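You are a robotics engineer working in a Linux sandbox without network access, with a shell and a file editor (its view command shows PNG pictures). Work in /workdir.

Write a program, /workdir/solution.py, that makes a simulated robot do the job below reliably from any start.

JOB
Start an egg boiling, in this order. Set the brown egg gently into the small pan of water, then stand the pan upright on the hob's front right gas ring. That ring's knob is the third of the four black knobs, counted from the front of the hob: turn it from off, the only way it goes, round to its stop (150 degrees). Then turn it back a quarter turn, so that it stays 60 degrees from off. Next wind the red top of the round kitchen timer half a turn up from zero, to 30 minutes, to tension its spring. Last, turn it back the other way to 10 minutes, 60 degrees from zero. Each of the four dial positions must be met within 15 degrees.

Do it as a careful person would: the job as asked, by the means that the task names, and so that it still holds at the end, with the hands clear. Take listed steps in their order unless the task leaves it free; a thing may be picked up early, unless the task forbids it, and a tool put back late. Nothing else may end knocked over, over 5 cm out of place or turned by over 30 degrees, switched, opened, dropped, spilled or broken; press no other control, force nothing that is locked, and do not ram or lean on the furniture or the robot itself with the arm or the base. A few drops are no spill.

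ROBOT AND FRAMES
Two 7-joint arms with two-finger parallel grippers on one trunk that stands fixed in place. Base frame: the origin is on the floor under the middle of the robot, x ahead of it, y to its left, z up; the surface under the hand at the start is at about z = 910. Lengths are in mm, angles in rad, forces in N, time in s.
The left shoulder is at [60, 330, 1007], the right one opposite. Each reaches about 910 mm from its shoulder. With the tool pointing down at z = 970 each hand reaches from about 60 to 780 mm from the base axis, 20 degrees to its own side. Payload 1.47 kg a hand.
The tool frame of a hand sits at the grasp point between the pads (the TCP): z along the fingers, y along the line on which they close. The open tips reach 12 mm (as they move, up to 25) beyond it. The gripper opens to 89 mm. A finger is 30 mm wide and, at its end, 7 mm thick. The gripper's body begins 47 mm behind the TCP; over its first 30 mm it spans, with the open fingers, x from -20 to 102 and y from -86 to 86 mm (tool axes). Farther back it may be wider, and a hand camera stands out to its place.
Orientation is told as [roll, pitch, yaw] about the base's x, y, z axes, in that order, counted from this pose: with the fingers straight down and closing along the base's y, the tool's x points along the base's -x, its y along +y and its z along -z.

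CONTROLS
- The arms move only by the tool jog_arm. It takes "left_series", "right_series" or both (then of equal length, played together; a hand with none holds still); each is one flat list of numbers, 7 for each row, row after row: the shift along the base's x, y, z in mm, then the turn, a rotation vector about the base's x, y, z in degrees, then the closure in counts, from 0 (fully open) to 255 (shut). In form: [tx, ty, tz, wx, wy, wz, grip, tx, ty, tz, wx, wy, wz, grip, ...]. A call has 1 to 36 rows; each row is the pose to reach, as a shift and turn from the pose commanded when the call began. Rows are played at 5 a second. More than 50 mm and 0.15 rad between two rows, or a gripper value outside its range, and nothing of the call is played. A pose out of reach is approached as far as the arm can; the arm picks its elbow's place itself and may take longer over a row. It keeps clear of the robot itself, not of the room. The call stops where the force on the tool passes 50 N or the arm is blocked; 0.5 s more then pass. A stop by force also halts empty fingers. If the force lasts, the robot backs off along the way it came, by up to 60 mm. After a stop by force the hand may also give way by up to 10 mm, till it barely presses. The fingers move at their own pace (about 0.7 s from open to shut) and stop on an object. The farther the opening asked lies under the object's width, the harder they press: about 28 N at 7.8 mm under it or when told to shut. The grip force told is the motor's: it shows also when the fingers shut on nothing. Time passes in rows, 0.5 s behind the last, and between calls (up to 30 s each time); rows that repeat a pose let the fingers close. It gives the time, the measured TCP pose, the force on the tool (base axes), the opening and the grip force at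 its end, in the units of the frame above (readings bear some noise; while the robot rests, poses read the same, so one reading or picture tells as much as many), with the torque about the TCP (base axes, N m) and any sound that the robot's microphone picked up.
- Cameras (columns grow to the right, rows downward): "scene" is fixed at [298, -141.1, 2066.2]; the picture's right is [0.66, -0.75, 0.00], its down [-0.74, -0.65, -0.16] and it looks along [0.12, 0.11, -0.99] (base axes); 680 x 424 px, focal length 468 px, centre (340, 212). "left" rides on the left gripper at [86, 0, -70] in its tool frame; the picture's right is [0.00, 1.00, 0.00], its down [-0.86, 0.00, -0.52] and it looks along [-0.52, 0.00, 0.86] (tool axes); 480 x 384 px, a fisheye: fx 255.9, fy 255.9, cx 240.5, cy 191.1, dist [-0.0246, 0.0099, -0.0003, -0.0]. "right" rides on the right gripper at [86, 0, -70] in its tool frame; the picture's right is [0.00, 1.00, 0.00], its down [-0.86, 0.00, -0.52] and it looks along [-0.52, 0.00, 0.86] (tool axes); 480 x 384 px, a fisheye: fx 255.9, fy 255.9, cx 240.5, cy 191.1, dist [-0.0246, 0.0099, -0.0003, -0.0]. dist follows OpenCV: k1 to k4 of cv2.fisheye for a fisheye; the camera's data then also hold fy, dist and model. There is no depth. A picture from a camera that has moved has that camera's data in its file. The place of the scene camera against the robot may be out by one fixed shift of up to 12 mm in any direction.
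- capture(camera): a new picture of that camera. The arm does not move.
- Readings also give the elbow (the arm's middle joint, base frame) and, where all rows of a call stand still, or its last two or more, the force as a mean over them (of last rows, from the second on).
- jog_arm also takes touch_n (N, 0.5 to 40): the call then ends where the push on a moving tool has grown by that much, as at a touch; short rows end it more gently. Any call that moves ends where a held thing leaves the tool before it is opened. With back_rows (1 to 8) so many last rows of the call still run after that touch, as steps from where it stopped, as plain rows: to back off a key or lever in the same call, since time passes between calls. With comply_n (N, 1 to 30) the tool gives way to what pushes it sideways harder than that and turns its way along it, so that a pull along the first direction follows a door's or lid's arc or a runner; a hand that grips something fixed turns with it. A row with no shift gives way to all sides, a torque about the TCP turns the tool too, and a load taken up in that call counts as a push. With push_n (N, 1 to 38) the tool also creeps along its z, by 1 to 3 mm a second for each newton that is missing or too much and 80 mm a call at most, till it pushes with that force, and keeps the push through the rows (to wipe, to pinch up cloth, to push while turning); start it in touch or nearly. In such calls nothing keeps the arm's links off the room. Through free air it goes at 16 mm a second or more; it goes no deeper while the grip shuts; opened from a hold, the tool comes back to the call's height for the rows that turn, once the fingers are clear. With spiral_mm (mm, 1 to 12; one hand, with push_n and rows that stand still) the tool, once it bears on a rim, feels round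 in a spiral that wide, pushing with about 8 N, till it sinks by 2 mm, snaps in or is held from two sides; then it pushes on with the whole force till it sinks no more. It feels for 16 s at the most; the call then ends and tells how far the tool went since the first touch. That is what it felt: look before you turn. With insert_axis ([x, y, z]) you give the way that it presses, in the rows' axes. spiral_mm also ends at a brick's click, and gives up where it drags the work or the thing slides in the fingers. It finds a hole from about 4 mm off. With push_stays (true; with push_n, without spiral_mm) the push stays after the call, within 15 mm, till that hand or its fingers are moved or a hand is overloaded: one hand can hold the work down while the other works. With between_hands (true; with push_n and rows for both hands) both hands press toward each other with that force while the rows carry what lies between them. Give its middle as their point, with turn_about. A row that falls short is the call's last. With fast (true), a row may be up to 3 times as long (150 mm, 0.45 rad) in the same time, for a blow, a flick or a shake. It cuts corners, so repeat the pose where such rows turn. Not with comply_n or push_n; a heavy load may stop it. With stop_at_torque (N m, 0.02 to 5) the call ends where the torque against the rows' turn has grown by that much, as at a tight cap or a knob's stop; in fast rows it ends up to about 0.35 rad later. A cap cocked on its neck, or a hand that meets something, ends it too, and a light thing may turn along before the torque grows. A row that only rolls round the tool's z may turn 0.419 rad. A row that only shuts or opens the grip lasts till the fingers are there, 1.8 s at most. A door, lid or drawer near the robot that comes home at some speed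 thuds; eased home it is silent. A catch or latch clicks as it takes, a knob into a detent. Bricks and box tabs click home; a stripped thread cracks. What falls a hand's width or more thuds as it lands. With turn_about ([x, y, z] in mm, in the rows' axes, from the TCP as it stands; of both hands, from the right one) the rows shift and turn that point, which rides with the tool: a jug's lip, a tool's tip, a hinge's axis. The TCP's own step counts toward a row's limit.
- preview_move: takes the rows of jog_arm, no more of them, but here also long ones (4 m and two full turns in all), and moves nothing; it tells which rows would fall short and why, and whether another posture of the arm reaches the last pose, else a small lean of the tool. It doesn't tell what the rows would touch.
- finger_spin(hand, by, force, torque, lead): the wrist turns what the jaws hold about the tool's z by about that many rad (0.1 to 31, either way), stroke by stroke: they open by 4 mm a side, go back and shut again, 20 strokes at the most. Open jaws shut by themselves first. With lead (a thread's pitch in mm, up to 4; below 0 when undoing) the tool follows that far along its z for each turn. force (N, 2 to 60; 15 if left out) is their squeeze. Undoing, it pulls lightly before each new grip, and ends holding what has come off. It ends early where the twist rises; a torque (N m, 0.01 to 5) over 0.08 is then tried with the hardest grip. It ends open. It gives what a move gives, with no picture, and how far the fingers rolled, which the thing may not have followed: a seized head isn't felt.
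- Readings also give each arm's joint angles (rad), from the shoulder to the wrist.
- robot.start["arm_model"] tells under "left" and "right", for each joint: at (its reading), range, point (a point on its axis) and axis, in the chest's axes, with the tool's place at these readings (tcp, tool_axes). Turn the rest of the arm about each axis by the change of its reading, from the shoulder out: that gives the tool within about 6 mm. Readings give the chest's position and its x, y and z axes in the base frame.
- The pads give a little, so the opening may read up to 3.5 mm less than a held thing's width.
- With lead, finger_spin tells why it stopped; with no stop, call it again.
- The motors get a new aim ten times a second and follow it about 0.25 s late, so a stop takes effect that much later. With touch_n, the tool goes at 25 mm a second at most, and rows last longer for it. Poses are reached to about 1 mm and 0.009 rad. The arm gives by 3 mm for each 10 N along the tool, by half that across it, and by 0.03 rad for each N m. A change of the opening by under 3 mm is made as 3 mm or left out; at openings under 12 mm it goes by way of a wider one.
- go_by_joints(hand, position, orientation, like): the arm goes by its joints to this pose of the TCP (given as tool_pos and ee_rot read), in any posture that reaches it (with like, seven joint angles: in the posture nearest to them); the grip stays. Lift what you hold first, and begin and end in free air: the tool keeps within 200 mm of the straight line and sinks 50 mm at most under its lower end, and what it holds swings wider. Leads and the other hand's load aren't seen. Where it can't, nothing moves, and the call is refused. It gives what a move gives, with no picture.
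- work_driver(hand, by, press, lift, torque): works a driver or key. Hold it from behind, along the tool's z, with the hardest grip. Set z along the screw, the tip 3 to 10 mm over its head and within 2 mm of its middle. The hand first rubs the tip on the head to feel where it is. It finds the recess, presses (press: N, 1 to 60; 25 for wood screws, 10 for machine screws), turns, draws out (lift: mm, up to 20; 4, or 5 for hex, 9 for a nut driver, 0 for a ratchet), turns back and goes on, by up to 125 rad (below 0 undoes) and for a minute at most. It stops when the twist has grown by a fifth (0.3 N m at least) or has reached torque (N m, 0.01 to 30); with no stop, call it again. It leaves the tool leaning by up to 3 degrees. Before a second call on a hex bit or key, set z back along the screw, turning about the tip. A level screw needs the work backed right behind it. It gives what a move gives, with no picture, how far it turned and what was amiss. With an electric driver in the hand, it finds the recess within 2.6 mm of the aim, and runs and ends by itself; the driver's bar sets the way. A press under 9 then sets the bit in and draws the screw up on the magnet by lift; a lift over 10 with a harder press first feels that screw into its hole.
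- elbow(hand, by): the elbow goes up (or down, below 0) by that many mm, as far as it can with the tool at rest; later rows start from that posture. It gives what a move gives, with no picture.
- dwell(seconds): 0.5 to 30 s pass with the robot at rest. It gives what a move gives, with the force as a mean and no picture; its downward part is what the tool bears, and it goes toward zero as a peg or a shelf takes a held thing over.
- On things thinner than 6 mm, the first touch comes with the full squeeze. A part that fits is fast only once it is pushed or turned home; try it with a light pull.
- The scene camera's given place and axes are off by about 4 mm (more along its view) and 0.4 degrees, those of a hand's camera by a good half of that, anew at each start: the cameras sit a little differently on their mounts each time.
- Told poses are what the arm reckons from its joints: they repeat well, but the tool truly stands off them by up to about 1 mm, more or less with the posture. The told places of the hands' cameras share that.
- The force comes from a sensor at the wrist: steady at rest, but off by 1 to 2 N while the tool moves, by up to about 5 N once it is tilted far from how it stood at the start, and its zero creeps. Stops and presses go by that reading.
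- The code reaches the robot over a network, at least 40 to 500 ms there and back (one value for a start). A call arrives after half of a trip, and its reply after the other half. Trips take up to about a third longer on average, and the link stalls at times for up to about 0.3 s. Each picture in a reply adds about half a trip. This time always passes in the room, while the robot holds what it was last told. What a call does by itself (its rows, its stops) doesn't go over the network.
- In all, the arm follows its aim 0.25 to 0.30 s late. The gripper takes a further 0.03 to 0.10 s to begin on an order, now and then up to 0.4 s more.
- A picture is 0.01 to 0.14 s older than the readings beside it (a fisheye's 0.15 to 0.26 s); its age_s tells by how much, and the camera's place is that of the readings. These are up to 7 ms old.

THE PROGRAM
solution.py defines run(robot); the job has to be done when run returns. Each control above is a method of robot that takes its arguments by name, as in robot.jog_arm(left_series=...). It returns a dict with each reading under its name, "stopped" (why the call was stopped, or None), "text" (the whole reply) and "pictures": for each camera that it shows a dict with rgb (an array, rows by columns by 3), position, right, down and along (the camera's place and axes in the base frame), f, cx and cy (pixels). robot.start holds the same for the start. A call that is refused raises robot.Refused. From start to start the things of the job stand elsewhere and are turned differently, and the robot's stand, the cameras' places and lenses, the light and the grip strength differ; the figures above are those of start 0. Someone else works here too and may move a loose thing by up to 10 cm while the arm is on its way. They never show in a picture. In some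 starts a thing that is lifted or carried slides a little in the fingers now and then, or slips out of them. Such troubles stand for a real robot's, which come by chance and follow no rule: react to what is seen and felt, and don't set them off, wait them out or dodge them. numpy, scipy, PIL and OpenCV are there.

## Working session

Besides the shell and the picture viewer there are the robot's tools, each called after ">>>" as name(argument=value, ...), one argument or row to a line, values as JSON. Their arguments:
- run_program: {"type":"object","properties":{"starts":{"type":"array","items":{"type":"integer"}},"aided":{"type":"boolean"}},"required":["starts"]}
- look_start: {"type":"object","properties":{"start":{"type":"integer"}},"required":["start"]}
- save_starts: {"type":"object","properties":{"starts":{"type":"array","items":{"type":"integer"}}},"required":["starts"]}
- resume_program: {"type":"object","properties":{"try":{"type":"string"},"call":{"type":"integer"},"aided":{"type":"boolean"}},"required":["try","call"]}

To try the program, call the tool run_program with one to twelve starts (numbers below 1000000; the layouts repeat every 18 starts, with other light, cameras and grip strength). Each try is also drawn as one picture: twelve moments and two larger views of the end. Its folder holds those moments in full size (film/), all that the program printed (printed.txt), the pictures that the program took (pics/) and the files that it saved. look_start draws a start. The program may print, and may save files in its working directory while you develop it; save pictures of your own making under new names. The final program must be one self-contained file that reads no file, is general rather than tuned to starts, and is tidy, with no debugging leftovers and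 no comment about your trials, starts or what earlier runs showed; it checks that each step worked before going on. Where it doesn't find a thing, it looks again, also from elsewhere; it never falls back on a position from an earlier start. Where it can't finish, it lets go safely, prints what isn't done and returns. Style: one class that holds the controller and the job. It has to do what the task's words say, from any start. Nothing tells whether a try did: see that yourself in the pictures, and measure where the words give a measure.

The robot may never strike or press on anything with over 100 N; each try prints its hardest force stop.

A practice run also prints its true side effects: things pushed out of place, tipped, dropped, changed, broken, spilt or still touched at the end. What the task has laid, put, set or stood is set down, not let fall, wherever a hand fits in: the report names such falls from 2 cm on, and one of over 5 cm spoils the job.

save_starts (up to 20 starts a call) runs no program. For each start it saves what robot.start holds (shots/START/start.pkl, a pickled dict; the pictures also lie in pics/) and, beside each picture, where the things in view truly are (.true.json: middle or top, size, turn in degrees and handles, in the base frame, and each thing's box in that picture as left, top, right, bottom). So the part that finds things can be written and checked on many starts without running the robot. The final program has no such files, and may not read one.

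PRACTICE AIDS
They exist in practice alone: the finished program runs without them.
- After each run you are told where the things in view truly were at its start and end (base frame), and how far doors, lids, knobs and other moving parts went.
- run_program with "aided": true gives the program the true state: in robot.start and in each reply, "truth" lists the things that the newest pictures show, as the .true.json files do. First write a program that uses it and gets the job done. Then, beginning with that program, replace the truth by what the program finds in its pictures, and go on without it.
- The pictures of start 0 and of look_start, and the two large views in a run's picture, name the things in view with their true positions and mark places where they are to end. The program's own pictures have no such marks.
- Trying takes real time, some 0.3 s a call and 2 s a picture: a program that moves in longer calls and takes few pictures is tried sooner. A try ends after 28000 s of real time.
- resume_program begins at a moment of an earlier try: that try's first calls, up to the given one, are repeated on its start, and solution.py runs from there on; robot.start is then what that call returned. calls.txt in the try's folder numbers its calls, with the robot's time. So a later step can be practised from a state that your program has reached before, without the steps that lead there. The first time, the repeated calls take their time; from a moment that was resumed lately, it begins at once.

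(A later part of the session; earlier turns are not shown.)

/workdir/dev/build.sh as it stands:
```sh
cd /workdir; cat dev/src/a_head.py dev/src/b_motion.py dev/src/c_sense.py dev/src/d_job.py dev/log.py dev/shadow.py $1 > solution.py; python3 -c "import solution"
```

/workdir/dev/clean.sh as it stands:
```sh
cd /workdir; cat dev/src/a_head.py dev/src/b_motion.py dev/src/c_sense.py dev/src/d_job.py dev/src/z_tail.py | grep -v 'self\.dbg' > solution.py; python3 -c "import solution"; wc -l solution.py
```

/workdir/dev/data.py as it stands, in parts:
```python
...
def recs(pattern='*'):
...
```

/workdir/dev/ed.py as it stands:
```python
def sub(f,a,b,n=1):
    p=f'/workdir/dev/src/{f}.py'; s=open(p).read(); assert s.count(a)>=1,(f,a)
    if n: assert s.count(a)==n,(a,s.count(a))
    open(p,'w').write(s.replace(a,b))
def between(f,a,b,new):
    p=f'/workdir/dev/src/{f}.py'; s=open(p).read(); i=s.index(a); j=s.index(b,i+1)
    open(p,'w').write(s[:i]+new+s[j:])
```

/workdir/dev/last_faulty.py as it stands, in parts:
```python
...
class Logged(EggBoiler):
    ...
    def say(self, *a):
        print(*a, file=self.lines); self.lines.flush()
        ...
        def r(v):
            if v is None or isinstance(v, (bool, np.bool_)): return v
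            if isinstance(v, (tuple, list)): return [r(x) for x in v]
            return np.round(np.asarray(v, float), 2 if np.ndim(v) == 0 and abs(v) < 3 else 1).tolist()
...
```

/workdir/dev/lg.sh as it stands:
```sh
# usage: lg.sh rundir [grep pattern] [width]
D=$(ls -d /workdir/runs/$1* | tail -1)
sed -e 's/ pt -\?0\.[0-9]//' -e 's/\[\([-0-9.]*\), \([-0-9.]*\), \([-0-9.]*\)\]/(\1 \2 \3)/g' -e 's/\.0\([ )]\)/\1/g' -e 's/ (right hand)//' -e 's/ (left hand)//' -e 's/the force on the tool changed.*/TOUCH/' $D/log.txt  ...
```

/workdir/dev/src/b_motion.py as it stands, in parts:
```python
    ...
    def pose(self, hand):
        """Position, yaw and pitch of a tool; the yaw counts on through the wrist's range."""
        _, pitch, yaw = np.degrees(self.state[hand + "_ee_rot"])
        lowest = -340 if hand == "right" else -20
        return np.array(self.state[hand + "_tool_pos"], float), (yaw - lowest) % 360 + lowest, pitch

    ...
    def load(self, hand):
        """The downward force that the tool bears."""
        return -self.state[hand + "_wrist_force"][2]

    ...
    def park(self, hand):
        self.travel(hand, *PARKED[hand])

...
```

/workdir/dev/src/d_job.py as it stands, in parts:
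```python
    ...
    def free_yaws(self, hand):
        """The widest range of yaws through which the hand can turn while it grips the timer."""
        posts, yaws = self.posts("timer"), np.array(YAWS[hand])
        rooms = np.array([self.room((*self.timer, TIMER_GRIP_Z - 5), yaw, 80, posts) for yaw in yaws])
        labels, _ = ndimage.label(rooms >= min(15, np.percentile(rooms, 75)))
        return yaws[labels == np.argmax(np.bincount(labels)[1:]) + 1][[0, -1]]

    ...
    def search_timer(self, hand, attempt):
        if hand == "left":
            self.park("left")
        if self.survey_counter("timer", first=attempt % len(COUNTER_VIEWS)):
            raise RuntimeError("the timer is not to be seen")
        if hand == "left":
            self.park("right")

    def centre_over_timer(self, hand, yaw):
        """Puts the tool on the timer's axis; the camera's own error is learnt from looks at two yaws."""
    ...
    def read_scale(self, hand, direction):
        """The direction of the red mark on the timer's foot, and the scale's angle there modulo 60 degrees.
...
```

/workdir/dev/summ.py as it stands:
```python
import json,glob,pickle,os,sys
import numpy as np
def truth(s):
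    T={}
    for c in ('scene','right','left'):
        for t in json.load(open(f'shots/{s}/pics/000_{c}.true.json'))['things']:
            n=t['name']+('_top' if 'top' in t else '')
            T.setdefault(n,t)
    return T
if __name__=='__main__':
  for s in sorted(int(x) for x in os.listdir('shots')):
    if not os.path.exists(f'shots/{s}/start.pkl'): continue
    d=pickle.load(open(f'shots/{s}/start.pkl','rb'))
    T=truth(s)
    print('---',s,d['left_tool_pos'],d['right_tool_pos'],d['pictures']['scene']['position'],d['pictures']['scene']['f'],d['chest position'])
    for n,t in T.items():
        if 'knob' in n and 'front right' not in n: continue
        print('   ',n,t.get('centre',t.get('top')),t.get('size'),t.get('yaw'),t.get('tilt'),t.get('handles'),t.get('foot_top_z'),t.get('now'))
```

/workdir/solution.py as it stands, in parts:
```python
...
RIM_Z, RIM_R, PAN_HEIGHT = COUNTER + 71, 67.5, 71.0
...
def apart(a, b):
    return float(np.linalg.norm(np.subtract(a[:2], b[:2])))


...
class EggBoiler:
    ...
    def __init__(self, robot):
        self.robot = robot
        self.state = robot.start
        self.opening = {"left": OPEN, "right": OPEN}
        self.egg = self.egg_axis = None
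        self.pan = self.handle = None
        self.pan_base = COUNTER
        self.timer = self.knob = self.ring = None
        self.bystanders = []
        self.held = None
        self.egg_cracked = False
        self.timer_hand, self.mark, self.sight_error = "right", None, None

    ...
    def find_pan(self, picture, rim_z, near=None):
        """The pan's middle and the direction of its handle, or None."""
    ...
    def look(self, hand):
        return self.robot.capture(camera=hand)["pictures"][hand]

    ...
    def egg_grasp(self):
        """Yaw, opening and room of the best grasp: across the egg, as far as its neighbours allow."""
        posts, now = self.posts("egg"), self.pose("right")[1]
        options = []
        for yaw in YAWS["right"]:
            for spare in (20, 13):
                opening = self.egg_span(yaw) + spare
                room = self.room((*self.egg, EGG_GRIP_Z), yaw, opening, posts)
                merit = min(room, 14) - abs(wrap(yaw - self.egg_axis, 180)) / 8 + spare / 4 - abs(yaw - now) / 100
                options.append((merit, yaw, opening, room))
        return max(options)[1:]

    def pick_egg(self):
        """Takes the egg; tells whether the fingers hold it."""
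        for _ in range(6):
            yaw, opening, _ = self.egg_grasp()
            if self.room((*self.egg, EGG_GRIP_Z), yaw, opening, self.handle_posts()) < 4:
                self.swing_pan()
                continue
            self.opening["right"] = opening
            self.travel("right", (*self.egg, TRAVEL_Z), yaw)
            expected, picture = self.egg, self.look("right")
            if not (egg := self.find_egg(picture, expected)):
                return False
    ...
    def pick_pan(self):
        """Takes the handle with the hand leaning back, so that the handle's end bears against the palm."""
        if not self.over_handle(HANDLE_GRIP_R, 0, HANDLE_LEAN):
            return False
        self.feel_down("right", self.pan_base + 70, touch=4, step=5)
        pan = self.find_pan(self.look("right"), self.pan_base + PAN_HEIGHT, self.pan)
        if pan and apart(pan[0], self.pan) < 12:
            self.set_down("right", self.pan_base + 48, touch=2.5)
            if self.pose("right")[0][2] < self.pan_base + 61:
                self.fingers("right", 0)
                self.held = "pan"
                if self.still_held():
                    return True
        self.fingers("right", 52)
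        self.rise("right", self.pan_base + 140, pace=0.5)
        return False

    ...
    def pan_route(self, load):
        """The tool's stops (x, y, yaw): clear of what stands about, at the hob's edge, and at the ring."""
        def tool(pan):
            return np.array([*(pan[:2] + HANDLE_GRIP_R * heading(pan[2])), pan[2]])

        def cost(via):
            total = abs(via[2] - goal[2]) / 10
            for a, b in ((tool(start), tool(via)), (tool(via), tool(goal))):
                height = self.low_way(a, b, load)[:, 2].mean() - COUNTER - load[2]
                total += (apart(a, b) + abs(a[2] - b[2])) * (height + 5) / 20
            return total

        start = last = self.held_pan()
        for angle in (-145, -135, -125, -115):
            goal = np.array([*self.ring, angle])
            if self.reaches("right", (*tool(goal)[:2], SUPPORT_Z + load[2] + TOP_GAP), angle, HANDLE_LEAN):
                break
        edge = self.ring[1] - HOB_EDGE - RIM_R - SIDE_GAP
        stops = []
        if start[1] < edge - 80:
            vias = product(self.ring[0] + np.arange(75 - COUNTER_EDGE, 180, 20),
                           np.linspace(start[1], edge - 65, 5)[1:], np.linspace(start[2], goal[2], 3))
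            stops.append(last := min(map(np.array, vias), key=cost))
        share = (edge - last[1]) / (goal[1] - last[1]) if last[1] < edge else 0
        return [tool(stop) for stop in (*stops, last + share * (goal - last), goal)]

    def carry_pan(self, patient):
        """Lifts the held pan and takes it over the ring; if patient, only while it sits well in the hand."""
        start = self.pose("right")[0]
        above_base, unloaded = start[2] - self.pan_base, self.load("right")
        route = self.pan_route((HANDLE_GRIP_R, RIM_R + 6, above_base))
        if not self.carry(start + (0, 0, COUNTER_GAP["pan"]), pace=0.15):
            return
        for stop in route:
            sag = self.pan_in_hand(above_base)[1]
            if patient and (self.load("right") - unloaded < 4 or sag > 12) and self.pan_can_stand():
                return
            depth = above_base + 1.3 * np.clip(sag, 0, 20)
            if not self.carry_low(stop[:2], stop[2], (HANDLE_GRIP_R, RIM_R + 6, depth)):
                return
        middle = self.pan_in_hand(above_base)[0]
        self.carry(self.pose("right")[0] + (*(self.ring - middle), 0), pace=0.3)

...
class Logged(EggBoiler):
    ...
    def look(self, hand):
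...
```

```bash
cd /workdir && for r in 021_start27 018_start25 018_start23; do sh dev/lg.sh $r 'fingers<pick_pan|carry_pan' 200 | tail -9; echo; done
```

```text
 87.2 r hold<fingers<pick_pan n3 p (599.6 -342.9 961.9) y -114.8 pt 29.8 F (-0.4 1.1 2.9) M (-0.19 -0.02 0.01) w 24.6/0 gf 26 
 89.4 r go<carry<carry_pan n5 p (600.1 -344 975.1) y -114.9 pt 29.5 F (0.4 0.1 -7.1) M (-0.6 0.3 0.01) w 24.6/0 gf 26 {'fast': False} 
 LOOK 17 pan_in_hand<carry_pan<pan_onto_ring egg (643 -254 947) pan (644 -250 928) -116 1 knob 0 tim (411 -67 958) 61 0.0
 96.5 r carry_low<carry_pan<pan_onto_ring n17 p (480.6 -111 975.6) y -144.9 pt 29.1 F (0.2 -0.1 -7.1) M (-0.36 0.54 0.01) w 24.6/0 gf 26 
 LOOK 18 pan_in_hand<carry_pan<pan_onto_ring egg (562 -56 948) pan (563 -53 928) -145 0 knob 0 tim (411 -67 958) 61 0.0
 103.1 r carry_low<carry_pan<pan_onto_ring n21 p (445.7 218.7 1020.4) y -144.9 pt 29.1 F (0.1 0.2 -7) M (-0.39 0.52 0) w 24.6/0 gf 26 
 LOOK 19 pan_in_hand<carry_pan<pan_onto_ring egg (524 274 984) pan (526 276 964) -145 3 knob 0 tim (411 -67 958) 61 0.0
 104.9 r go<carry<carry_pan n3 p (444.1 227.8 1021.2) y -145 pt 29 F (0.2 -0.1 -6.8) M (-0.35 0.53 0.02) w 24.6/0 gf 26 {'fast': False} 

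 67.2 r hold<fingers<pick_pan n3 p (590.4 -331.8 961.6) y -90.1 pt 30 F (-0.4 1.4 2.3) M (-0.21 -0.01 0.02) w 24.5/0 gf 28 
 69.1 r go<carry<carry_pan n5 p (590.6 -331.3 976.3) y -90.2 pt 29.7 F (0 0.8 -8) M (-0.67 -0.05 0.03) w 24.5/0 gf 28 {'fast': False} 
 LOOK 10 pan_in_hand<carry_pan<pan_onto_ring egg (593 -232 951) pan (590 -230 931) -90 1 knob 0 tim (590 -98 958) -23 0.0
 72 r go<carry<carry_pan n8 p (590.7 -332.2 1052.2) y -90.1 pt 30.1 F (-0.1 0.7 -8) M (-0.67 -0.06 0.02) w 24.5/0 gf 28 {'fast': False} 
 80.6 r go<carry<carry_pan n33 p (440 217.1 1051.8) y -144.8 pt 30 F (-0.1 0.1 -8.1) M (-0.39 0.4 0) w 24.5/0 gf 28 {'fast': False} 
 LOOK 11 pan_in_hand<carry_pan<pan_onto_ring egg (518 260 1019) pan (522 275 999) -144 2 knob 0 tim (590 -98 958) -23 0.0
 82.5 r go<carry<carry_pan n2 p (445.5 221.9 1051.2) y -144.9 pt 30.1 F (0 0.3 -7.8) M (-0.44 0.41 -0.01) w 24.5/0 gf 28 {'fast': False} 

 63.7 r hold<fingers<pick_pan n3 p (539 -386.3 961.4) y -90.1 pt 29.6 F (-0.1 -0.9 2.8) M (-0.22 0.01 0.04) w 24.4/0 gf 28 
 65.4 r go<carry<carry_pan n5 p (539.6 -385.8 975.8) y -90.3 pt 29.8 F (0 -0.1 -7.5) M (-0.65 0.02 0.01) w 24.4/0 gf 28 {'fast': False} 
 LOOK 10 pan_in_hand<carry_pan<pan_onto_ring egg (542 -277 950) pan (540 -280 930) -90 1 knob 0 tim (610 -148 958) -167 0.0
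 68 r go<carry<carry_pan n8 p (539 -386.5 1052.1) y -90 pt 30.2 F (0.1 -0.2 -7.4) M (-0.64 0.02 0) w 24.4/0 gf 28 {'fast': False} 
 76.2 r go<carry<carry_pan n33 p (388.4 167.5 1051.3) y -145.3 pt 30.2 F (0.6 0.1 -7.6) M (-0.39 0.61 0.01) w 24.4/0 gf 27 {'fast': False} 
 LOOK 11 pan_in_hand<carry_pan<pan_onto_ring egg (477 229 1020) pan (473 227 1000) -145 1 knob 0 tim (610 -148 958) -167 0.0
 77.5 r go<carry<carry_pan n2 p (394.3 171.8 1051.3) y -145.3 pt 30.2 F (0.6 0.3 -7.3) M (-0.37 0.58 0.01) w 24.4/0 gf 28 {'fast': False} 
```

```bash
cd /workdir && python3 - <<'E'
import sys; sys.path.insert(0,'dev')
from summ import truth
for s in (0,5,14,10,4,7): print(s, truth(s)['egg']['centre'])
E
cat > dev/x4.py <<'E'

class Faulty(Logged):
    def __init__(self, robot):
        super().__init__(robot); self.k = 0; self.mode = MODES.get(int(round(self.T['dial']['centre'][0])))
    def pan_in_hand(self, above_base):
        m, s = super().pan_in_hand(above_base); self.k += 1
        if self.mode == 'pan':
            if self.k == 3: self.say('#### FAULT sag'); s = 20
            if self.k == 6: self.say('#### FAULT off-centre'); m = m + (22, -18)
        return m, s
    def study_timer(self):
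        if self.mode == 'left':
            self.search_timer("right", 0); hand = self.timer_hand = 'left'; self.park('right')
            self.mark, _ = self.read_scale(hand, 185)
            self.centre_over_timer(hand, np.clip(self.pose(hand)[1], *self.free_yaws(hand))); self.park(hand)
        else:
            super().study_timer()
MODES = {610: 'pan', 550: 'left'}
def run(robot):
    Faulty(robot).run()
E
sh dev/build.sh dev/x4.py
```

```text
0 [301.0, -77.0, 929.0]
5 [448.0, -194.0, 929.0]
14 [421.0, -131.0, 929.0]
10 [496.0, -178.0, 929.0]
4 [408.0, -216.0, 929.0]
7 [477.0, -138.0, 930.0]
```

>>> run_program(
  starts=[14,23,22],
  aided=true,
)

```text
start 14: the program ran to its end; ended at 242 s after 141 calls; force stops 0; side effects: none; picture: runs/033_start14/film.png
truly, at the start (base frame, mm): egg middle [421.0, -131.0, 929.0], turned 173.0 degrees; milk pan top [581.0, -253.0, 915.0], turned 7.0 degrees; milk pan middle [656.0, -248.0, 959.0], turned 7.0 degrees; front right gas ring top [530.0, 280.0, 953.0], turned -90.0 degrees; front right hob knob middle [600.0, 112.0, 929.0], turned to 0.0 degrees (shut 0.0, open 150.0); dial middle [649.0, -82.0, 958.0], turned to 0.0 degrees (shut 0.0, open 355.0); front left hob knob middle [460.0, 112.0, 929.0], turned to 0.0 degrees (shut 0.0, open 150.0); cork middle [420.0, -320.0, 928.0], turned -90.0 degrees; back left hob knob middle [530.0, 112.0, 929.0], turned to 0.0 degrees (shut 0.0, open 150.0); oven temperature dial middle [340.0, 265.0, 819.0], turned to 0.0 degrees (shut 0.0, open 250.0); kitchen timer middle [649.0, -82.0, 927.0], turned -109.0 degrees; right pan support middle [650.0, 280.0, 935.0], turned -90.0 degrees; back right hob knob middle [670.0, 112.0, 929.0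], turned to 0.0 degrees (shut 0.0, open 150.0)
truly, at the end (base frame, mm): egg middle [528.0, 275.0, 977.0], turned -5.0 degrees; milk pan top [530.0, 276.0, 958.0], turned -145.0 degrees; milk pan middle [467.0, 236.0, 1002.0], turned -145.0 degrees; front right gas ring top [530.0, 280.0, 953.0], turned -90.0 degrees; front right hob knob middle [600.0, 112.0, 929.0], turned to 60.8 degrees (shut 0.0, open 150.0); dial middle [644.0, -85.0, 958.0], turned to 60.5 degrees (shut 0.0, open 355.0); cork middle [420.0, -320.0, 928.0], turned -90.0 degrees; left pan support middle [650.0, 525.0, 935.0], turned -90.0 degrees; air fryer timer dial middle [528.0, 885.0, 1140.0], turned to 0.0 degrees (shut 0.0, open 270.0)
truly, parts that move: front right hob knob turns from 0 (shut) to 150 (open) degrees: 0 at the start, 0 to 148.8 on the way, 60.8 at the end; dial turns from 0 (shut) to 355 (open) degrees: 0 at the start, 0 to 178.3 on the way, 60.5 at the end; front left hob knob turns from 0 (shut) to 150 (open) degrees: 0 at the start, 0 to 0 on the way, 0 at the end; back left hob knob turns from 0 (shut) to 150 (open) degrees: 0 at the start, 0 to 0 on the way, 0 at the end; oven temperature dial turns from 0 (shut) to 250 (open) degrees: 0 at the start, 0 to 0 on the way, 0 at the end; back right hob knob turns from 0 (shut) to 150 (open) degrees: 0 at the start, 0 to 0 on the way, 0 at the end; oven function dial turns from 0 (shut) to 160 (open) degrees: 45 at the start, 45 to 45 on the way, 45 at the end; air fryer timer dial turns from 0 (shut) to 270 (open) degrees: 0 at the start, 0 to 0 on the way, 0 at the end
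Done: the egg is in the pan on the ring, the gas is on and the timer runs.

start 23: the program ran to its end; ended at 331 s after 203 calls; force stops 0; side effects: none; picture: runs/033_start23/film.png
truly, at the start (base frame, mm): egg middle [448.0, -194.0, 929.0], turned -111.0 degrees; milk pan top [540.0, -280.0, 915.0], turned -90.0 degrees; milk pan middle [536.0, -355.0, 959.0], turned -90.0 degrees; front right gas ring top [480.0, 230.0, 953.0], turned -90.0 degrees; front right hob knob middle [550.0, 62.0, 929.0], turned to 0.0 degrees (shut 0.0, open 150.0); dial middle [610.0, -148.0, 958.0], turned to 0.0 degrees (shut 0.0, open 355.0); front left hob knob middle [410.0, 62.0, 929.0], turned to 0.0 degrees (shut 0.0, open 150.0); back left hob knob middle [480.0, 62.0, 929.0], turned to 0.0 degrees (shut 0.0, open 150.0); cork middle [370.0, -370.0, 928.0], turned -90.0 degrees; right pan support middle [600.0, 230.0, 935.0], turned -90.0 degrees; back right hob knob middle [620.0, 62.0, 929.0], turned to 0.0 degrees (shut 0.0, open 150.0); kitchen timer middle [610.0, -148.0, 927.0], turned -167.0 degrees
truly, at the end (base frame, mm): egg middle [483.0, 230.0, 978.0], turned -172.0 degrees; milk pan top [477.0, 230.0, 958.0], turned -145.0 degrees; milk pan middle [413.0, 190.0, 1002.0], turned -145.0 degrees; front right gas ring top [480.0, 230.0, 953.0], turned -90.0 degrees; front right hob knob middle [550.0, 62.0, 929.0], turned to 60.4 degrees (shut 0.0, open 150.0); dial middle [605.0, -148.0, 958.0], turned to 61.1 degrees (shut 0.0, open 355.0); cork middle [370.0, -370.0, 928.0], turned -90.0 degrees; left pan support middle [600.0, 475.0, 935.0], turned -90.0 degrees; kitchen timer middle [605.0, -148.0, 927.0], turned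 -168.0 degrees
truly, parts that move: front right hob knob turns from 0 (shut) to 150 (open) degrees: 0 at the start, 0 to 149.8 on the way, 60.4 at the end; dial turns from 0 (shut) to 355 (open) degrees: 0 at the start, 0 to 177.4 on the way, 61.1 at the end; front left hob knob turns from 0 (shut) to 150 (open) degrees: 0 at the start, 0 to 0 on the way, 0 at the end; back left hob knob turns from 0 (shut) to 150 (open) degrees: 0 at the start, 0 to 0 on the way, 0 at the end; back right hob knob turns from 0 (shut) to 150 (open) degrees: 0 at the start, 0 to 0 on the way, 0 at the end
Done: the egg is in the pan on the ring, the gas is on and the timer runs.

start 22: the program ran to its end; ended at 277 s after 136 calls; force stops 0; side effects: none; picture: runs/033_start22/film.png
truly, at the start (base frame, mm): egg middle [408.0, -216.0, 929.0], turned 47.0 degrees; milk pan top [543.0, -237.0, 915.0], turned -7.0 degrees; milk pan middle [617.0, -250.0, 959.0], turned -7.0 degrees; front right gas ring top [530.0, 280.0, 953.0], turned -90.0 degrees; front right hob knob middle [600.0, 112.0, 929.0], turned to 0.0 degrees (shut 0.0, open 150.0); dial middle [550.0, -30.0, 958.0], turned to 0.0 degrees (shut 0.0, open 355.0); front left hob knob middle [460.0, 112.0, 929.0], turned to 0.0 degrees (shut 0.0, open 150.0); cork middle [420.0, -320.0, 928.0], turned -90.0 degrees; back left hob knob middle [530.0, 112.0, 929.0], turned to 0.0 degrees (shut 0.0, open 150.0); kitchen timer middle [550.0, -30.0, 927.0], turned 125.0 degrees
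truly, at the end (base frame, mm): egg middle [523.0, 284.0, 977.0], turned -72.0 degrees; milk pan top [528.0, 279.0, 958.0], turned -145.0 degrees; milk pan middle [464.0, 239.0, 1002.0], turned -145.0 degrees; front right gas ring top [530.0, 280.0, 953.0], turned -90.0 degrees; front right hob knob middle [600.0, 112.0, 929.0], turned to 61.9 degrees (shut 0.0, open 150.0); dial middle [548.0, -28.0, 958.0], turned to 57.2 degrees (shut 0.0, open 355.0); cork middle [420.0, -320.0, 928.0], turned -90.0 degrees; left pan support middle [650.0, 525.0, 935.0], turned -90.0 degrees
truly, parts that move: front right hob knob turns from 0 (shut) to 150 (open) degrees: 0 at the start, 0 to 149.9 on the way, 61.9 at the end; dial turns from 0 (shut) to 355 (open) degrees: 0 at the start, 0 to 179.2 on the way, 57.2 at the end; front left hob knob turns from 0 (shut) to 150 (open) degrees: 0 at the start, 0 to 0 on the way, 0 at the end; back left hob knob turns from 0 (shut) to 150 (open) degrees: 0 at the start, 0 to 0 on the way, 0 at the end; oven temperature dial turns from 0 (shut) to 250 (open) degrees: 0 at the start, 0 to 0 on the way, 0 at the end; back right hob knob turns from 0 (shut) to 150 (open) degrees: 0 at the start, 0 to 0 on the way, 0 at the end; oven function dial turns from 0 (shut) to 160 (open) degrees: 45 at the start, 45 to 45 on the way, 45 at the end; dishwasher door turns from 0 (shut) to 88 (open) degrees: -0 at the start, -0 to -0 on the way, -0 at the end
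Done: the egg is in the pan on the ring, the gas is on and the timer runs.
```

```bash
cd /workdir && cat > dev/gas.py <<'E'
import glob,re,sys
for d in sorted(glob.glob(f'/workdir/runs/{sys.argv[1]}*')):
    try: L=open(d+'/log.txt').read().split('\n')
    except Exception: continue
    T=[(float(l.split()[0]),l) for l in L if re.match(r'\s*\d+\.\d [lr] ',l)]
    k=[t for t,l in T if 'turn_knob' in l]; w=[t for t,l in T if 'twist<timer_stroke' in l]
    if k: print(d[14:],'knob',k,'timer',w,'end',T[-1][0],'gas->end %.0f'%(T[-1][0]-k[0]))
E
python3 dev/gas.py 033; python3 dev/scan.py 033; sh dev/lg.sh 033_start23 'FAULT|carry_pan|let_go|held|fingers<pick_pan|swing' 170 | sed -n '5,60p'
```

```text
033_start14 knob [161.0, 164.8, 168.5] timer [191.1, 203.0, 223.0, 232.7] end 241.7 gas->end 81
033_start22 knob [200.7, 204.5, 208.5] timer [237.1, 263.6] end 276.4 gas->end 76
033_start23 knob [241.5, 246.8, 250.6] timer [277.5, 290.5, 310.2, 321.3] end 331.3 gas->end 90
== 033_start14 32 looks
  none find_timer 4 pick_egg<egg_into_pan None
    170.0 l hold<fingers<let_go n3 p [600.1, 112.3, 944.9] y 140.1 pt 0.1 F [0.2, -0.2, 0.0] M [0.03, 0.03, -0.01] w 51.7/52 gf 0 ['heard: click']
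  none find_numerals 29 view_scale<find_marks<read_scale [1.63, 0.64, 48.0]
   burner 0.49 | by 3 3 3 | pan 0.7 0.83 0.81 0.82 0.87 0.77 0.85 0.83 0.76 | held_pan 0.75 0.77 0.62 0.62 | index 0.86 0.86 0.68 0.87 | tm [160.4, 0.95] 180.0 [159.5, -1.91] -116.3 [160.3, 1.83] | knob 0.62 0.61
== 033_start22 34 looks
  none find_index 19 view_scale<find_marks<read_scale 0.02
  none find_numerals 19 view_scale<find_marks<read_scale [0.2, 0.35, -12.0]
  none find_index 20 view_scale<find_marks<read_scale 0.02
  none find_index 21 view_scale<find_marks<read_scale 0.04
   burner 0.46 | by 4 4 3 | pan 0.75 0.79 0.59 0.82 0.86 0.75 0.82 0.84 0.74 | held_pan 0.75 0.72 0.69 0.66 | index 0.76 0.77 0.81 | tm [36.2, 0.69] 179.9 [34.5, 1.73] -119.6 [35.5, -2.18] | knob 0.64 0.63
== 033_start23 49 looks
  none find_timer 4 pick_egg<egg_into_pan None
  none find_index 36 view_scale<find_marks<read_scale 0.02
   burner 0.46 | by 3 4 3 3 | pan 0.66 0.78 0.69 0.78 0.84 0.8 0.67 0.78 0.85 0.75 0.66 0.74 0.81 0.72 0.66 0.74 0.78 0.76 | held_pan 0.72 0.65 0.59 0.62 0.57 0.68 0.6 0.78 0.66 0.63 0.65 | index 0.72 0.72 0.72 | tm [103.7, 0.84] 180.0 [100.0, -4.6] -113.3 [101.0, 1.11] | knob 0.61 0.53
 72.2 r hold<fingers<pick_pan n3 p (538.7 -383.8 961.9) y -90.4 pt 29.8 F (-0.5 0.2 0.4) M (-0.29 0.07 0.01) w 24.4/0 gf 28 
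 74.3 r go<carry<carry_pan n5 p (539.8 -383.6 975.1) y -90.5 pt 29.6 F (0 0 -7.3) M (-0.63 0.01 -0.01) w 24.4/0 gf 28 {'fast': False} 
 LOOK 11 pan_in_hand<pan_in_hand<carry_pan egg (542 -276 948) pan (541 -280 928) -91 0 knob 0 tim (610 -148 958) -167 0.0
 SEE find_held_pan [541.8, -282.6, 997.2, -90.5] dbg 0.72
 79.3 r carry_low<carry_pan<pan_onto_ring n19 p (383.1 -256.5 976) y -144.5 pt 30 F (0.4 0.1 -7.6) M (-0.37 0.57 0.01) w 24.4/0 gf 28 
 LOOK 12 pan_in_hand<pan_in_hand<carry_pan egg (471 -192 949) pan (467 -197 930) -145 0 knob 0 tim (610 -148 958) -167 0.0
 SEE find_held_pan [462.8, -194.1, 993.6, -142.5] dbg 0.65
 82.4 r carry_low<carry_pan<pan_onto_ring n11 p (386.2 -108.5 1031.6) y -145.3 pt 30.1 F (0.9 -0.2 -7.3) M (-0.35 0.58 -0.01) w 24.4/0 gf 28 
 LOOK 13 pan_in_hand<pan_in_hand<carry_pan egg (474 -44 1005) pan (471 -50 986) -146 1 knob 0 tim (610 -148 958) -167 0.0
 SEE find_held_pan [466.7, -46.3, 1049.2, -143.3] dbg 0.59
#### FAULT sag
 89.7 r feel_down<set_down<let_go n31 p (386.4 -108.1 961.6) y -145.2 pt 30.4 F (0.6 0.5 -5.1) M (-0.25 0.5 0) w 24.4/0 gf 27 {'touch_n': 4} stopped in row 31: TOUCH
 90.8 r feel_down<set_down<let_go n3 p (386.3 -108.3 961.4) y -145.1 pt 30.7 F (0.5 0.3 -5) M (-0.29 0.51 0.02) w 24.4/0 gf 28 {'touch_n': 4} stopped in row 3: TOUCH
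 92.2 r hold<fingers<let_go n3 p (386.4 -107.9 962.1) y -145 pt 29.7 F (1.2 0.3 1.2) M (-0.09 0.2 0.04) w 51.9/52 gf 0 
 94.3 r go<rise<let_go n7 p (386 -107.9 1047.1) y -145.3 pt 29.9 F (0.6 0 -0.3) M (0 0.07 0.01) w 51.9/52 gf 0 {'fast': False} 
 115 r hold<fingers<pick_pan n3 p (383.7 -108 963.7) y -146.6 pt 30 F (1.5 -2.4 1.4) M (-0.13 0.28 -0.12) w 24.4/0 gf 28 
 117.6 r go<carry<carry_pan n5 p (383.3 -107.3 976.8) y -146 pt 30 F (0.6 0 -7.5) M (-0.35 0.61 0.02) w 24.4/0 gf 28 {'fast': False} 
 LOOK 18 pan_in_hand<pan_in_hand<carry_pan egg (475 -44 948) pan (470 -48 928) -146 0 knob 0 tim (610 -148 958) -167 0.0
 SEE find_held_pan [466.5, -44.1, 992.6, -143.0] dbg 0.62
 121 r carry_low<carry_pan<pan_onto_ring n2 p (384.2 -105.9 1033.7) y -146.5 pt 29.8 F (0.5 0.1 -7.5) M (-0.37 0.6 0.01) w 24.4/0 gf 28 
 LOOK 19 pan_in_hand<pan_in_hand<carry_pan egg (476 -44 1004) pan (471 -47 985) -146 0 knob 0 tim (610 -148 958) -167 0.0
 SEE find_held_pan [466.9, -44.5, 1046.5, -144.5] dbg 0.57
 125.4 r carry_low<carry_pan<pan_onto_ring n17 p (388.9 167.1 1036.9) y -145.2 pt 29.7 F (0.6 -0.2 -7.2) M (-0.37 0.62 0.02) w 24.4/0 gf 28 
 LOOK 20 pan_in_hand<pan_in_hand<carry_pan egg (479 232 1008) pan (473 228 988) -145 0 knob 0 tim (610 -148 958) -167 0.0
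 SEE find_held_pan [472.3, 227.5, 1058.7, -145.2] dbg 0.68
#### FAULT off-centre
 127.4 r go<carry<carry_pan n4 p (369.4 184.5 1037.8) y -145.1 pt 29.9 F (0.6 0.1 -7.5) M (-0.38 0.6 0) w 24.4/0 gf 28 {'fast': False} 
 131.1 r feel_down<set_down<let_go n16 p (368.9 184.4 1006.2) y -145.1 pt 30.1 F (0.5 0.5 -4.8) M (-0.26 0.5 0.02) w 24.4/0 gf 28 {'touch_n': 4} stopped in row 16: TOUCH
 132.3 r feel_down<set_down<let_go n3 p (369.2 185.1 1006.1) y -145.2 pt 30.2 F (1 0.8 -4.4) M (-0.22 0.46 0.02) w 24.4/0 gf 28 {'touch_n': 4} stopped in row 3: TOUCH
 134.5 r hold<fingers<let_go n3 p (368.7 184.7 1006) y -145.1 pt 29.6 F (0.5 -0.6 1.8) M (-0.06 0.21 0.05) w 51.9/52 gf 0 
 136.6 r go<rise<let_go n7 p (368.4 185.2 1090.4) y -145.4 pt 29.7 F (0.6 -0.1 -0.4) M (0.03 0.07 0.03) w 51.9/52 gf 0 {'fast': False} 
 151.1 r hold<fingers<pick_pan n3 p (368.7 188.5 1001.3) y -145.1 pt 29.6 F (2.8 -1.3 0.7) M (-0.1 0.22 -0.1) w 24.4/0 gf 28 
 153 r go<carry<carry_pan n5 p (367 188.3 1014.5) y -145 pt 29.5 F (0.5 -0.2 -7.5) M (-0.33 0.54 0.02) w 24.4/0 gf 28 {'fast': False} 
 LOOK 25 pan_in_hand<pan_in_hand<carry_pan egg (455 251 992) pan (451 249 972) -145 2 knob 0 tim (610 -148 958) -167 0.0
 SEE find_held_pan [446.1, 252.0, 1035.7, -142.0] dbg 0.6
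 155.6 r carry_low<carry_pan<pan_onto_ring n2 p (367.2 189 1030.8) y -144.9 pt 30 F (-2.5 -1.4 4.1) M (0.12 0.17 0.12) w 24.9/0 gf 28 
 LOOK 26 pan_in_hand<pan_in_hand<carry_pan egg (457 249 978) pan (451 247 958) -146 0 knob 0 tim (610 -148 958) -167 0.0
 SEE find_held_pan [449.3, 245.8, 1028.0, -145.9] dbg 0.78
 157.1 r feel_down<set_down<let_go n13 p (368.2 187.9 1031.2) y -144.8 pt 29.8 F (-0.1 0.9 -3.9) M (-0.01 0.12 0.2) w 24.9/0 gf 28 {'touch_n': 4} stopped in row 3: TOUCH
 159.2 r hold<fingers<let_go n3 p (368.5 187.9 1030.9) y -144.9 pt 29.6 F (0.4 -0.1 -0.3) M (0.01 0.04 0.03) w 51.6/52 gf 0 
 161 r go<rise<let_go n6 p (369.2 188 1095.1) y -144.9 pt 29.6 F (0.4 -0.1 -0.3) M (0.03 0.04 0.03) w 51.6/52 gf 0 {'fast': False} 
 175.7 r hold<fingers<pick_pan n3 p (364.4 188.7 1000.9) y -146.2 pt 29.2 F (0.8 -2.6 1.1) M (-0.16 0.32 -0.06) w 24.4/0 gf 28 
 177.7 r go<carry<carry_pan n5 p (364.2 188.9 1014.3) y -146 pt 29.5 F (1.3 -0.1 -7.5) M (-0.34 0.6 0) w 24.4/0 gf 28 {'fast': False} 
 LOOK 31 pan_in_hand<pan_in_hand<carry_pan egg (455 247 993) pan (449 248 973) -146 2 knob 0 tim (610 -148 958) -167 0.0
 SEE find_held_pan [446.4, 247.1, 1040.4, -146.0] dbg 0.66
 180.9 r carry_low<carry_pan<pan_onto_ring n2 p (364.5 188.9 1025.9) y -146.1 pt 29.6 F (0.5 -0.1 -7.6) M (-0.34 0.59 0.03) w 24.4/0 gf 28 
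 LOOK 32 pan_in_hand<pan_in_hand<carry_pan egg (457 248 1004) pan (450 248 984) -146 2 knob 0 tim (610 -148 958) -167 0.0
 SEE find_held_pan [446.8, 246.9, 1052.0, -146.1] dbg 0.63
 182.5 r carry_low<carry_pan<pan_onto_ring n3 p (389.2 166.9 1026.1) y -145.4 pt 29.5 F (0.5 -0.1 -7.6) M (-0.34 0.6 0.03) w 24.4/0 gf 28 
 LOOK 33 pan_in_hand<pan_in_hand<carry_pan egg (479 226 1005) pan (475 227 984) -146 2 knob 0 tim (610 -148 958) -167 0.0
 SEE find_held_pan [471.8, 225.9, 1052.2, -145.4] dbg 0.65
 183.9 r go<carry<carry_pan n2 p (392 168.6 1026) y -144.8 pt 29.5 F (0.6 -0.1 -7.5) M (-0.36 0.61 0.03) w 24.4/0 gf 28 {'fast': False} 
 186.7 r feel_down<set_down<let_go n11 p (391.6 169 1000.5) y -144.8 pt 29.8 F (1.1 -0.2 -5) M (-0.28 0.43 0.04) w 24.4/0 gf 28 {'touch_n': 4} 
 189.2 r hold<fingers<let_go n3 p (391.9 168.8 999.3) y -145 pt 29.2 F (1.3 0.3 0.7) M (-0.02 0.16 0.02) w 51.9/52 gf 0 
 191.3 r go<rise<let_go n7 p (392.2 168.6 1084.5) y -144.9 pt 29.6 F (0.6 -0.1 -0.3) M (0.01 0.07 0.02) w 51.9/52 gf 0 {'fast': False} 
 252.7 l hold<fingers<let_go n3 p (549.4 63.7 944.6) y 137.8 F (0.1 -0.2 0.2) M (0.03 0.01 0) w 52.5/52 gf 0 
```

```bash
cd /workdir && sh dev/lg.sh 033_start14 '' 150 | awk '/turn_knob/{f=1} f' | grep -v "SEE\|LOOK" | cut -c1-125
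```

```text
 161 l twist<turn_knob<set_gas n20 p (600.1 112.3 944.9) y 68.1 F (1.5 -0.7 -0.2) M (0.03 0.03 0.03) w 31.3/25 gf 22 {'stop_a
 164.8 l twist<turn_knob<set_gas n18 p (600.1 112.4 944.9) y 53.3 F (-0.7 0.4 1.2) M (0.12 0.3 -0.16) w 30.8/25 gf 22 {'stop_
 168.5 l twist<turn_knob<set_gas n15 p (600.1 112.3 944.9) y 140.1 F (0 0.2 0.1) M (-0.28 0.14 0) w 30.8/25 gf 22 {'stop_at_t
 170 l hold<fingers<let_go n3 p (600.1 112.3 944.9) y 140.1 F (0.2 -0.2 0) M (0.03 0.03 -0.01) w 51.7/52 gf 0 ['heard: click'
 172.2 l go<rise<let_go n8 p (600.3 112.9 1048) y 140.1 F (0.1 0.1 -0.1) M (-0.01 0.02 -0.01) w 51.7/52 gf 0 {'fast': False} 
 174.1 l go<travel<park n6 p (469.6 112 1057.5) y 140.1 F (0.1 -0.2 -0.1) M (0.04 0.01 -0.01) w 51.7/52 gf 0 {'fast': False} 
 177.9 l go<travel<park n16 p (330.4 520.4 1170.3) y 60.2 F (0.2 -0.2 0) M (0.05 0.02 -0.01) w 51.7/52 gf 0 {'fast': False} 
 182 r go<travel<sight_timer n17 p (648.1 -82.3 1014) y -25.1 F (0.2 0.1 0.1) M (-0.03 0.05 0) w 80.1/80 gf 0 {'fast': False}
 183.1 r go<turn_timer<set_timer n2 p (648.3 -82.3 1004) y -25.2 F (-0.2 0 0) M (0.01 -0.01 0.01) w 80.1/80 gf 0 {'fast': Fal
 184.9 r feel_down<turn_timer<set_timer n6 p (648 -82 977.1) y -25.2 F (0 -0.1 -0.2) M (0.02 0.02 0) w 80.1/80 gf 0 {'touch_n
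 186.5 r hold<fingers<timer_stroke n3 p (648 -82 977.4) y -25 F (0.4 0.1 0.1) M (0.01 0.04 0) w 61.5/0 gf 28 
 187.9 r hold<timer_stroke<turn_timer n4 p (647.8 -81.9 977.2) y -25.1 F (-2.7 -3.7 22.5) M (-0.27 0.13 0) w 61.5/0 gf 27 {'p
 188.9 r timer_stroke<turn_timer<set_timer n2 p (647.7 -82 977) y -25.1 F (-0.8 -1.8 22.9) M (-0.17 0.04 -0.04) w 61.5/0 gf 2
 191.1 r twist<timer_stroke<turn_timer n8 p (649.1 -81.5 975.9) y -119.8 F (0.3 -1.6 23.5) M (-0.07 -0.04 0.12) w 61.5/0 gf 2
 192.3 r hold<timer_stroke<turn_timer n3 p (648.2 -82.1 975.9) y -119.8 F (1.7 0.9 3.2) M (0.02 -0.22 0.06) w 61.5/0 gf 27 {'
 194.2 r hold<fingers<timer_stroke n3 p (648.1 -82.2 975.9) y -119.8 F (-0.1 -0.1 0) M (0.02 0.01 0) w 79.6/80 gf 0 
 196.8 r go<turn_timer<set_timer n10 p (647.2 -82.5 972.9) y -34.8 F (0 0 0.1) M (0 0.01 0) w 79.6/80 gf 0 {'fast': True} 
 198.4 r hold<fingers<timer_stroke n3 p (647.3 -82.5 973.1) y -34.8 F (0.3 0.3 0.3) M (-0.01 0.02 0) w 61.5/0 gf 28 
 199.8 r hold<timer_stroke<turn_timer n4 p (647.2 -82.5 972.9) y -34.8 F (-2.7 -3.7 23) M (-0.25 0.25 0.08) w 61.5/0 gf 28 {'
 200.8 r timer_stroke<turn_timer<set_timer n2 p (647.1 -82.6 972.8) y -34.8 F (0 -0.7 22.2) M (-0.18 0.1 0.06) w 61.5/0 gf 28
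 203 r twist<timer_stroke<turn_timer n8 p (648.1 -82.3 972.7) y -119.8 pt 1.1 F (0.5 -1.4 23.8) M (-0.01 0.05 0.1) w 61.5/0 g
 204.2 r hold<timer_stroke<turn_timer n3 p (646.9 -83.1 972.9) y -120.2 F (2.2 1.2 3.6) M (-0.07 -0.23 0.06) w 61.5/0 gf 27 {
 206.1 r hold<fingers<timer_stroke n3 p (646.8 -83 972.8) y -120.2 F (0.1 0.3 -0.2) M (-0.04 0.04 0) w 80.1/80 gf 0 
 207.2 r go<rise<turn_timer n3 p (645.6 -84.1 1011.2) y -120.2 F (0 -0.1 -0.4) M (0 0.01 -0.01) w 80.1/80 gf 0 {'fast': False
 209.9 r go<travel<view_scale n10 p (623.3 -132.6 1003.6) y -38.5 pt -15.2 F (0.1 -0.4 -0.1) M (0.05 0.01 0) w 88.7/89 gf 0 {
 211.2 r go<travel<view_scale n3 p (646 -79.1 1003.3) y -48.5 pt -14.9 F (-0.2 0.1 -0.3) M (-0.02 -0.04 0.01) w 88.7/89 gf 0 
 213.8 r go<travel<sight_timer n9 p (647.2 -81.9 1014.8) y -120 F (0.1 0.2 0) M (-0.02 0.04 0) w 80.1/80 gf 0 {'fast': True} 
 214.9 r go<turn_timer<set_timer n2 p (646.1 -82.9 1003.8) y -119.9 F (-0.1 0.3 -0.2) M (-0.04 0 0) w 80.1/80 gf 0 {'fast': F
 216.7 r feel_down<turn_timer<set_timer n6 p (646.4 -83.2 977.3) y -120 F (0 0.1 0) M (-0.01 0.01 0) w 80.1/80 gf 0 {'touch_n
 218.3 r hold<fingers<timer_stroke n3 p (646.2 -83 977.3) y -120 F (-0.4 0 -0.1) M (-0.02 0.01 0) w 61.5/0 gf 28 
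 219.8 r hold<timer_stroke<turn_timer n4 p (646.1 -83.1 977.2) y -120 F (-2.3 -4.4 22.8) M (-0.03 0.19 0.02) w 61.5/0 gf 28 {
 220.8 r timer_stroke<turn_timer<set_timer n2 p (646 -83.1 977.1) y -120 F (0.2 -1.9 23.4) M (-0.05 0.05 0.02) w 61.5/0 gf 28
 223 r twist<timer_stroke<turn_timer n8 p (645.7 -83.1 976.2) y -25.1 F (0.7 -1.7 22.4) M (-0.06 -0.02 -0.1) w 61.5/0 gf 28 {
 224.2 r hold<timer_stroke<turn_timer n3 p (645.9 -83 976.2) y -24.8 F (2.4 0.8 3.9) M (0.17 -0.18 -0.04) w 61.5/0 gf 27 {'pu
 226.2 r hold<fingers<timer_stroke n3 p (645.8 -83 976.2) y -24.8 F (0 0.1 0) M (-0.01 0.02 0.01) w 80.1/80 gf 0 
 227.6 r go<turn_timer<set_timer n4 p (645.7 -84.8 974.3) y -46.1 F (-0.2 0.1 -0.2) M (-0.01 -0.01 0) w 80.1/80 gf 0 {'fast':
 229.2 r hold<fingers<timer_stroke n3 p (645.7 -84.8 974.4) y -46.1 F (-0.6 -0.1 -0.2) M (-0.01 -0.02 0.01) w 62.1/0 gf 28 
 230.6 r hold<timer_stroke<turn_timer n4 p (645.6 -84.8 974.1) y -46.1 F (-1.3 -3.8 22.9) M (-0.16 0.16 0.03) w 62.1/0 gf 28 
 231.6 r timer_stroke<turn_timer<set_timer n2 p (645.5 -84.9 974) y -46.1 F (1.6 -1.2 22.3) M (-0.12 0.08 0) w 62.1/0 gf 28 {
 232.7 r twist<timer_stroke<turn_timer n2 p (645.6 -84.5 973.8) y -25.6 F (0.7 -1.9 24.4) M (0 0.02 -0.08) w 62.1/0 gf 28 {'p
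 233.9 r hold<timer_stroke<turn_timer n3 p (645.2 -84.5 973.9) y -25 F (-1 0 3.3) M (0.06 -0.04 0) w 62.1/0 gf 28 {'push_n': 
 235.3 r hold<fingers<timer_stroke n3 p (645.6 -85.4 972.1) y -25 F (-0.1 0.2 0) M (-0.02 0 0.01) w 80.1/80 gf 0 
 236.5 r go<rise<turn_timer n3 p (645.3 -85.3 1013.6) y -24.9 F (0.2 0.4 -0.4) M (-0.06 0.04 0) w 80.1/80 gf 0 {'fast': False
 237.9 r go<travel<view_scale n4 p (620.1 -133.5 1003.8) y -39.6 pt -14.8 F (0 0.2 0) M (-0.03 0.02 0) w 88.7/89 gf 0 {'fast'
 241.7 r go<travel<park n15 p (300.1 -330.4 1170.7) y -45.3 F (0 0.1 -0.2) M (-0.01 0.01 0.01) w 88.7/89 gf 0 {'fast': False}
```

```bash
cd /workdir && python3 - <<'E'
import json,glob,numpy as np,re
for d in sorted(glob.glob('runs/0*')):
    try: R=json.load(open(d+'/recs.json'))
    except Exception: continue
    o=[(np.round(np.array(r['truth']['egg']['centre'])-r['pose'][:3]).tolist(),r['truth']['egg']['tilt']) for r in R if re.match('set_egg_in_pan|find_pan_past',r['who']) and 'egg' in r['truth']]
    L=open(d+'/log.txt').read()
    w=[re.search(r' w ([\d.]+)/\d+ gf (\d+)',l).groups() for l in L.split('\n') if re.search('carry_egg|set_egg',l) and ' w ' in l]
    z=[l for l in L.split('\n') if 'set_down<let_go' in l or 'set_down<set_egg' in l][:2]
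    print(d[5:],o[:1],w[:1],w[-1:], re.search(r'p \[.*?, .*?, (.*?)\]',z[-1])[1] if z else '')
E
```

```text
012_start1 [([0.0, -0.0, -12.0], 98)] [('41.2', '18')] [('53.2', '0')] 
013_start3 [([1.0, 1.0, -12.0], 92)] [('48.1', '19')] [('60.3', '0')] 
013_start6 [([-1.0, -2.0, -12.0], 102)] [('44.8', '16')] [('56.0', '0')] 
014_start3 [] [] [] 
015_start14 [([0.0, -1.0, -11.0], 109)] [('42.3', '16')] [('42.3', '16')] 945.2
016_start18 [([-2.0, 1.0, -11.0], 98)] [('40.7', '18')] [('40.7', '18')] 945.9
016_start19 [([3.0, -3.0, -12.0], 98)] [('41.2', '18')] [('41.2', '17')] 946.7
016_start21 [([-2.0, 3.0, -11.0], 93)] [('47.2', '17')] [('47.2', '17')] 945.7
016_start24 [([1.0, -4.0, -12.0], 102)] [('44.9', '19')] [('44.9', '19')] 945.9
017_start24 [] [] [] 
018_start22 [([3.0, -1.0, -13.0], 109)] [('42.3', '16')] [('42.3', '17')] 946.5
018_start23 [([2.0, 0.0, -12.0], 107)] [('42.0', '17')] [('41.5', '17')] 946.7
018_start25 [([-0.0, -2.0, -11.0], 91)] [('43.5', '16')] [('43.5', '17')] 946.7
018_start27 [([-2.0, -4.0, -12.0], 102)] [('41.7', '18')] [('41.7', '18')] 946.3
018_start28 [([2.0, 1.0, -13.0], 101)] [('45.1', '17')] [('45.1', '17')] 946.1
018_start42 [([-2.0, -0.0, -12.0], 102)] [('44.3', '17')] [('44.0', '15')] 946.8
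019_start29 [] [('42.4', '17')] [('42.4', '17')] 946.3
019_start30 [] [('45.5', '16')] [('45.5', '17')] 946.0
019_start33 [] [('42.2', '21')] [('42.2', '22')] 947.0
019_start34 [] [('41.9', '18')] [('41.9', '19')] 946.6
019_start35 [] [('41.2', '17')] [('41.2', '17')] 946.1
020_start30 [] [('45.5', '17')] [('45.5', '17')] 946.2
020_start40 [] [('42.2', '16')] [('41.9', '16')] 946.6
020_start43 [] [('46.4', '19')] [('46.4', '18')] 945.2
021_start27 [([-2.0, -3.0, -12.0], 104)] [('41.7', '18')] [('41.7', '18')] 947.0
021_start29 [([5355.0, -1501.0, -61040.0], 110)] [('42.4', '17')] [('42.0', '16')] 945.9
021_start33 [([-0.0, 0.0, -11.0], 99)] [('40.7', '21')] [('40.7', '21')] 946.5
033_start14 [([-0.0, -0.0, -12.0], 109)] [('42.3', '16')] [('42.3', '16')] 946.2
033_start22 [([5.0, -1.0, -11.0], 108)] [('42.3', '16')] [('42.3', '16')] 945.6
033_start23 [([2.0, -0.0, -12.0], 107)] [('42.3', '17')] [('42.3', '16')] 946.0
```

```bash
cd /workdir && python3 - <<'E'
import sys; sys.path.insert(0,'/workdir/dev')
from ed import *
A,B,C,D='a_head','b_motion','c_sense','d_job'
sub(D,'''        share = (edge - last[1]) / (goal[1] - last[1]) if last[1] < edge else 0
        return [tool(stop) for stop in (*stops, last + share * (goal - last), goal)]
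''','''        for y in (edge - 70, edge) if last[1] < edge - 100 else (edge,):
            stops.append(last + (goal - last) * max(y - last[1], 0) / max(goal[1] - last[1], 1))
        return [tool(stop) for stop in (*stops, goal)]
''')
sub(D,'''"""The tool's stops (x, y, yaw): clear of what stands about, at the hob's edge, and at the ring."""''',
'''"""The tool's stops (x, y, yaw): round what stands about, up to the hob's edge, and over the ring."""''')
sub(D,'''        pan = self.find_pan(self.look("right"), self.pan_base + PAN_HEIGHT, self.pan)
        if pan and apart(pan[0], self.pan) < 12:
''','''        self.tare = self.load("right")
        pan = self.find_pan(self.look("right"), self.pan_base + PAN_HEIGHT, self.pan)
        if pan and apart(pan[0], self.pan) < 12:
''')
sub(D,'''        above_base, unloaded = start[2] - self.pan_base, self.load("right")
''','''        above_base = start[2] - self.pan_base
''')
sub(D,'(self.load("right") - unloaded < 4 or sag > 12)','(self.load("right") - self.tare < 4.5 or sag > 9)')
sub(A,'''        self.held = None
''','''        self.held, self.tare = None, 0.0
''')
sub(D,'''"""Yaw, opening and room of the best grasp''','''"""Yaw and opening of the best grasp''')
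sub(D,'options.append((merit, yaw, opening, room))','options.append((merit, yaw, opening))')
sub(D,'yaw, opening, _ = self.egg_grasp()','yaw, opening = self.egg_grasp()',2)
E
sh dev/clean.sh; awk 'length>118{print FILENAME": "FNR": "length}' dev/src/*.py; python3 -m pyflakes solution.py 2>&1 | head; python3 - <<'E'
import re,ast
s=open('/workdir/solution.py').read(); t=ast.parse(s)
names=[n.id for a in t.body if isinstance(a,ast.Assign) for x in a.targets for n in ast.walk(x) if isinstance(n,ast.Name)]
names+=[n.name for n in ast.walk(t) if isinstance(n,ast.FunctionDef)]
print([n for n in names if len(re.findall(r'\b'+n+r'\b',s))<2])
E
```

```text
1212 solution.py
dev/src/c_sense.py: 299: 122
dev/src/c_sense.py: 327: 132
dev/src/d_job.py: 475: 119
dev/src/d_job.py: 526: 119
python3.13: No module named pyflakes
['__init__']
```

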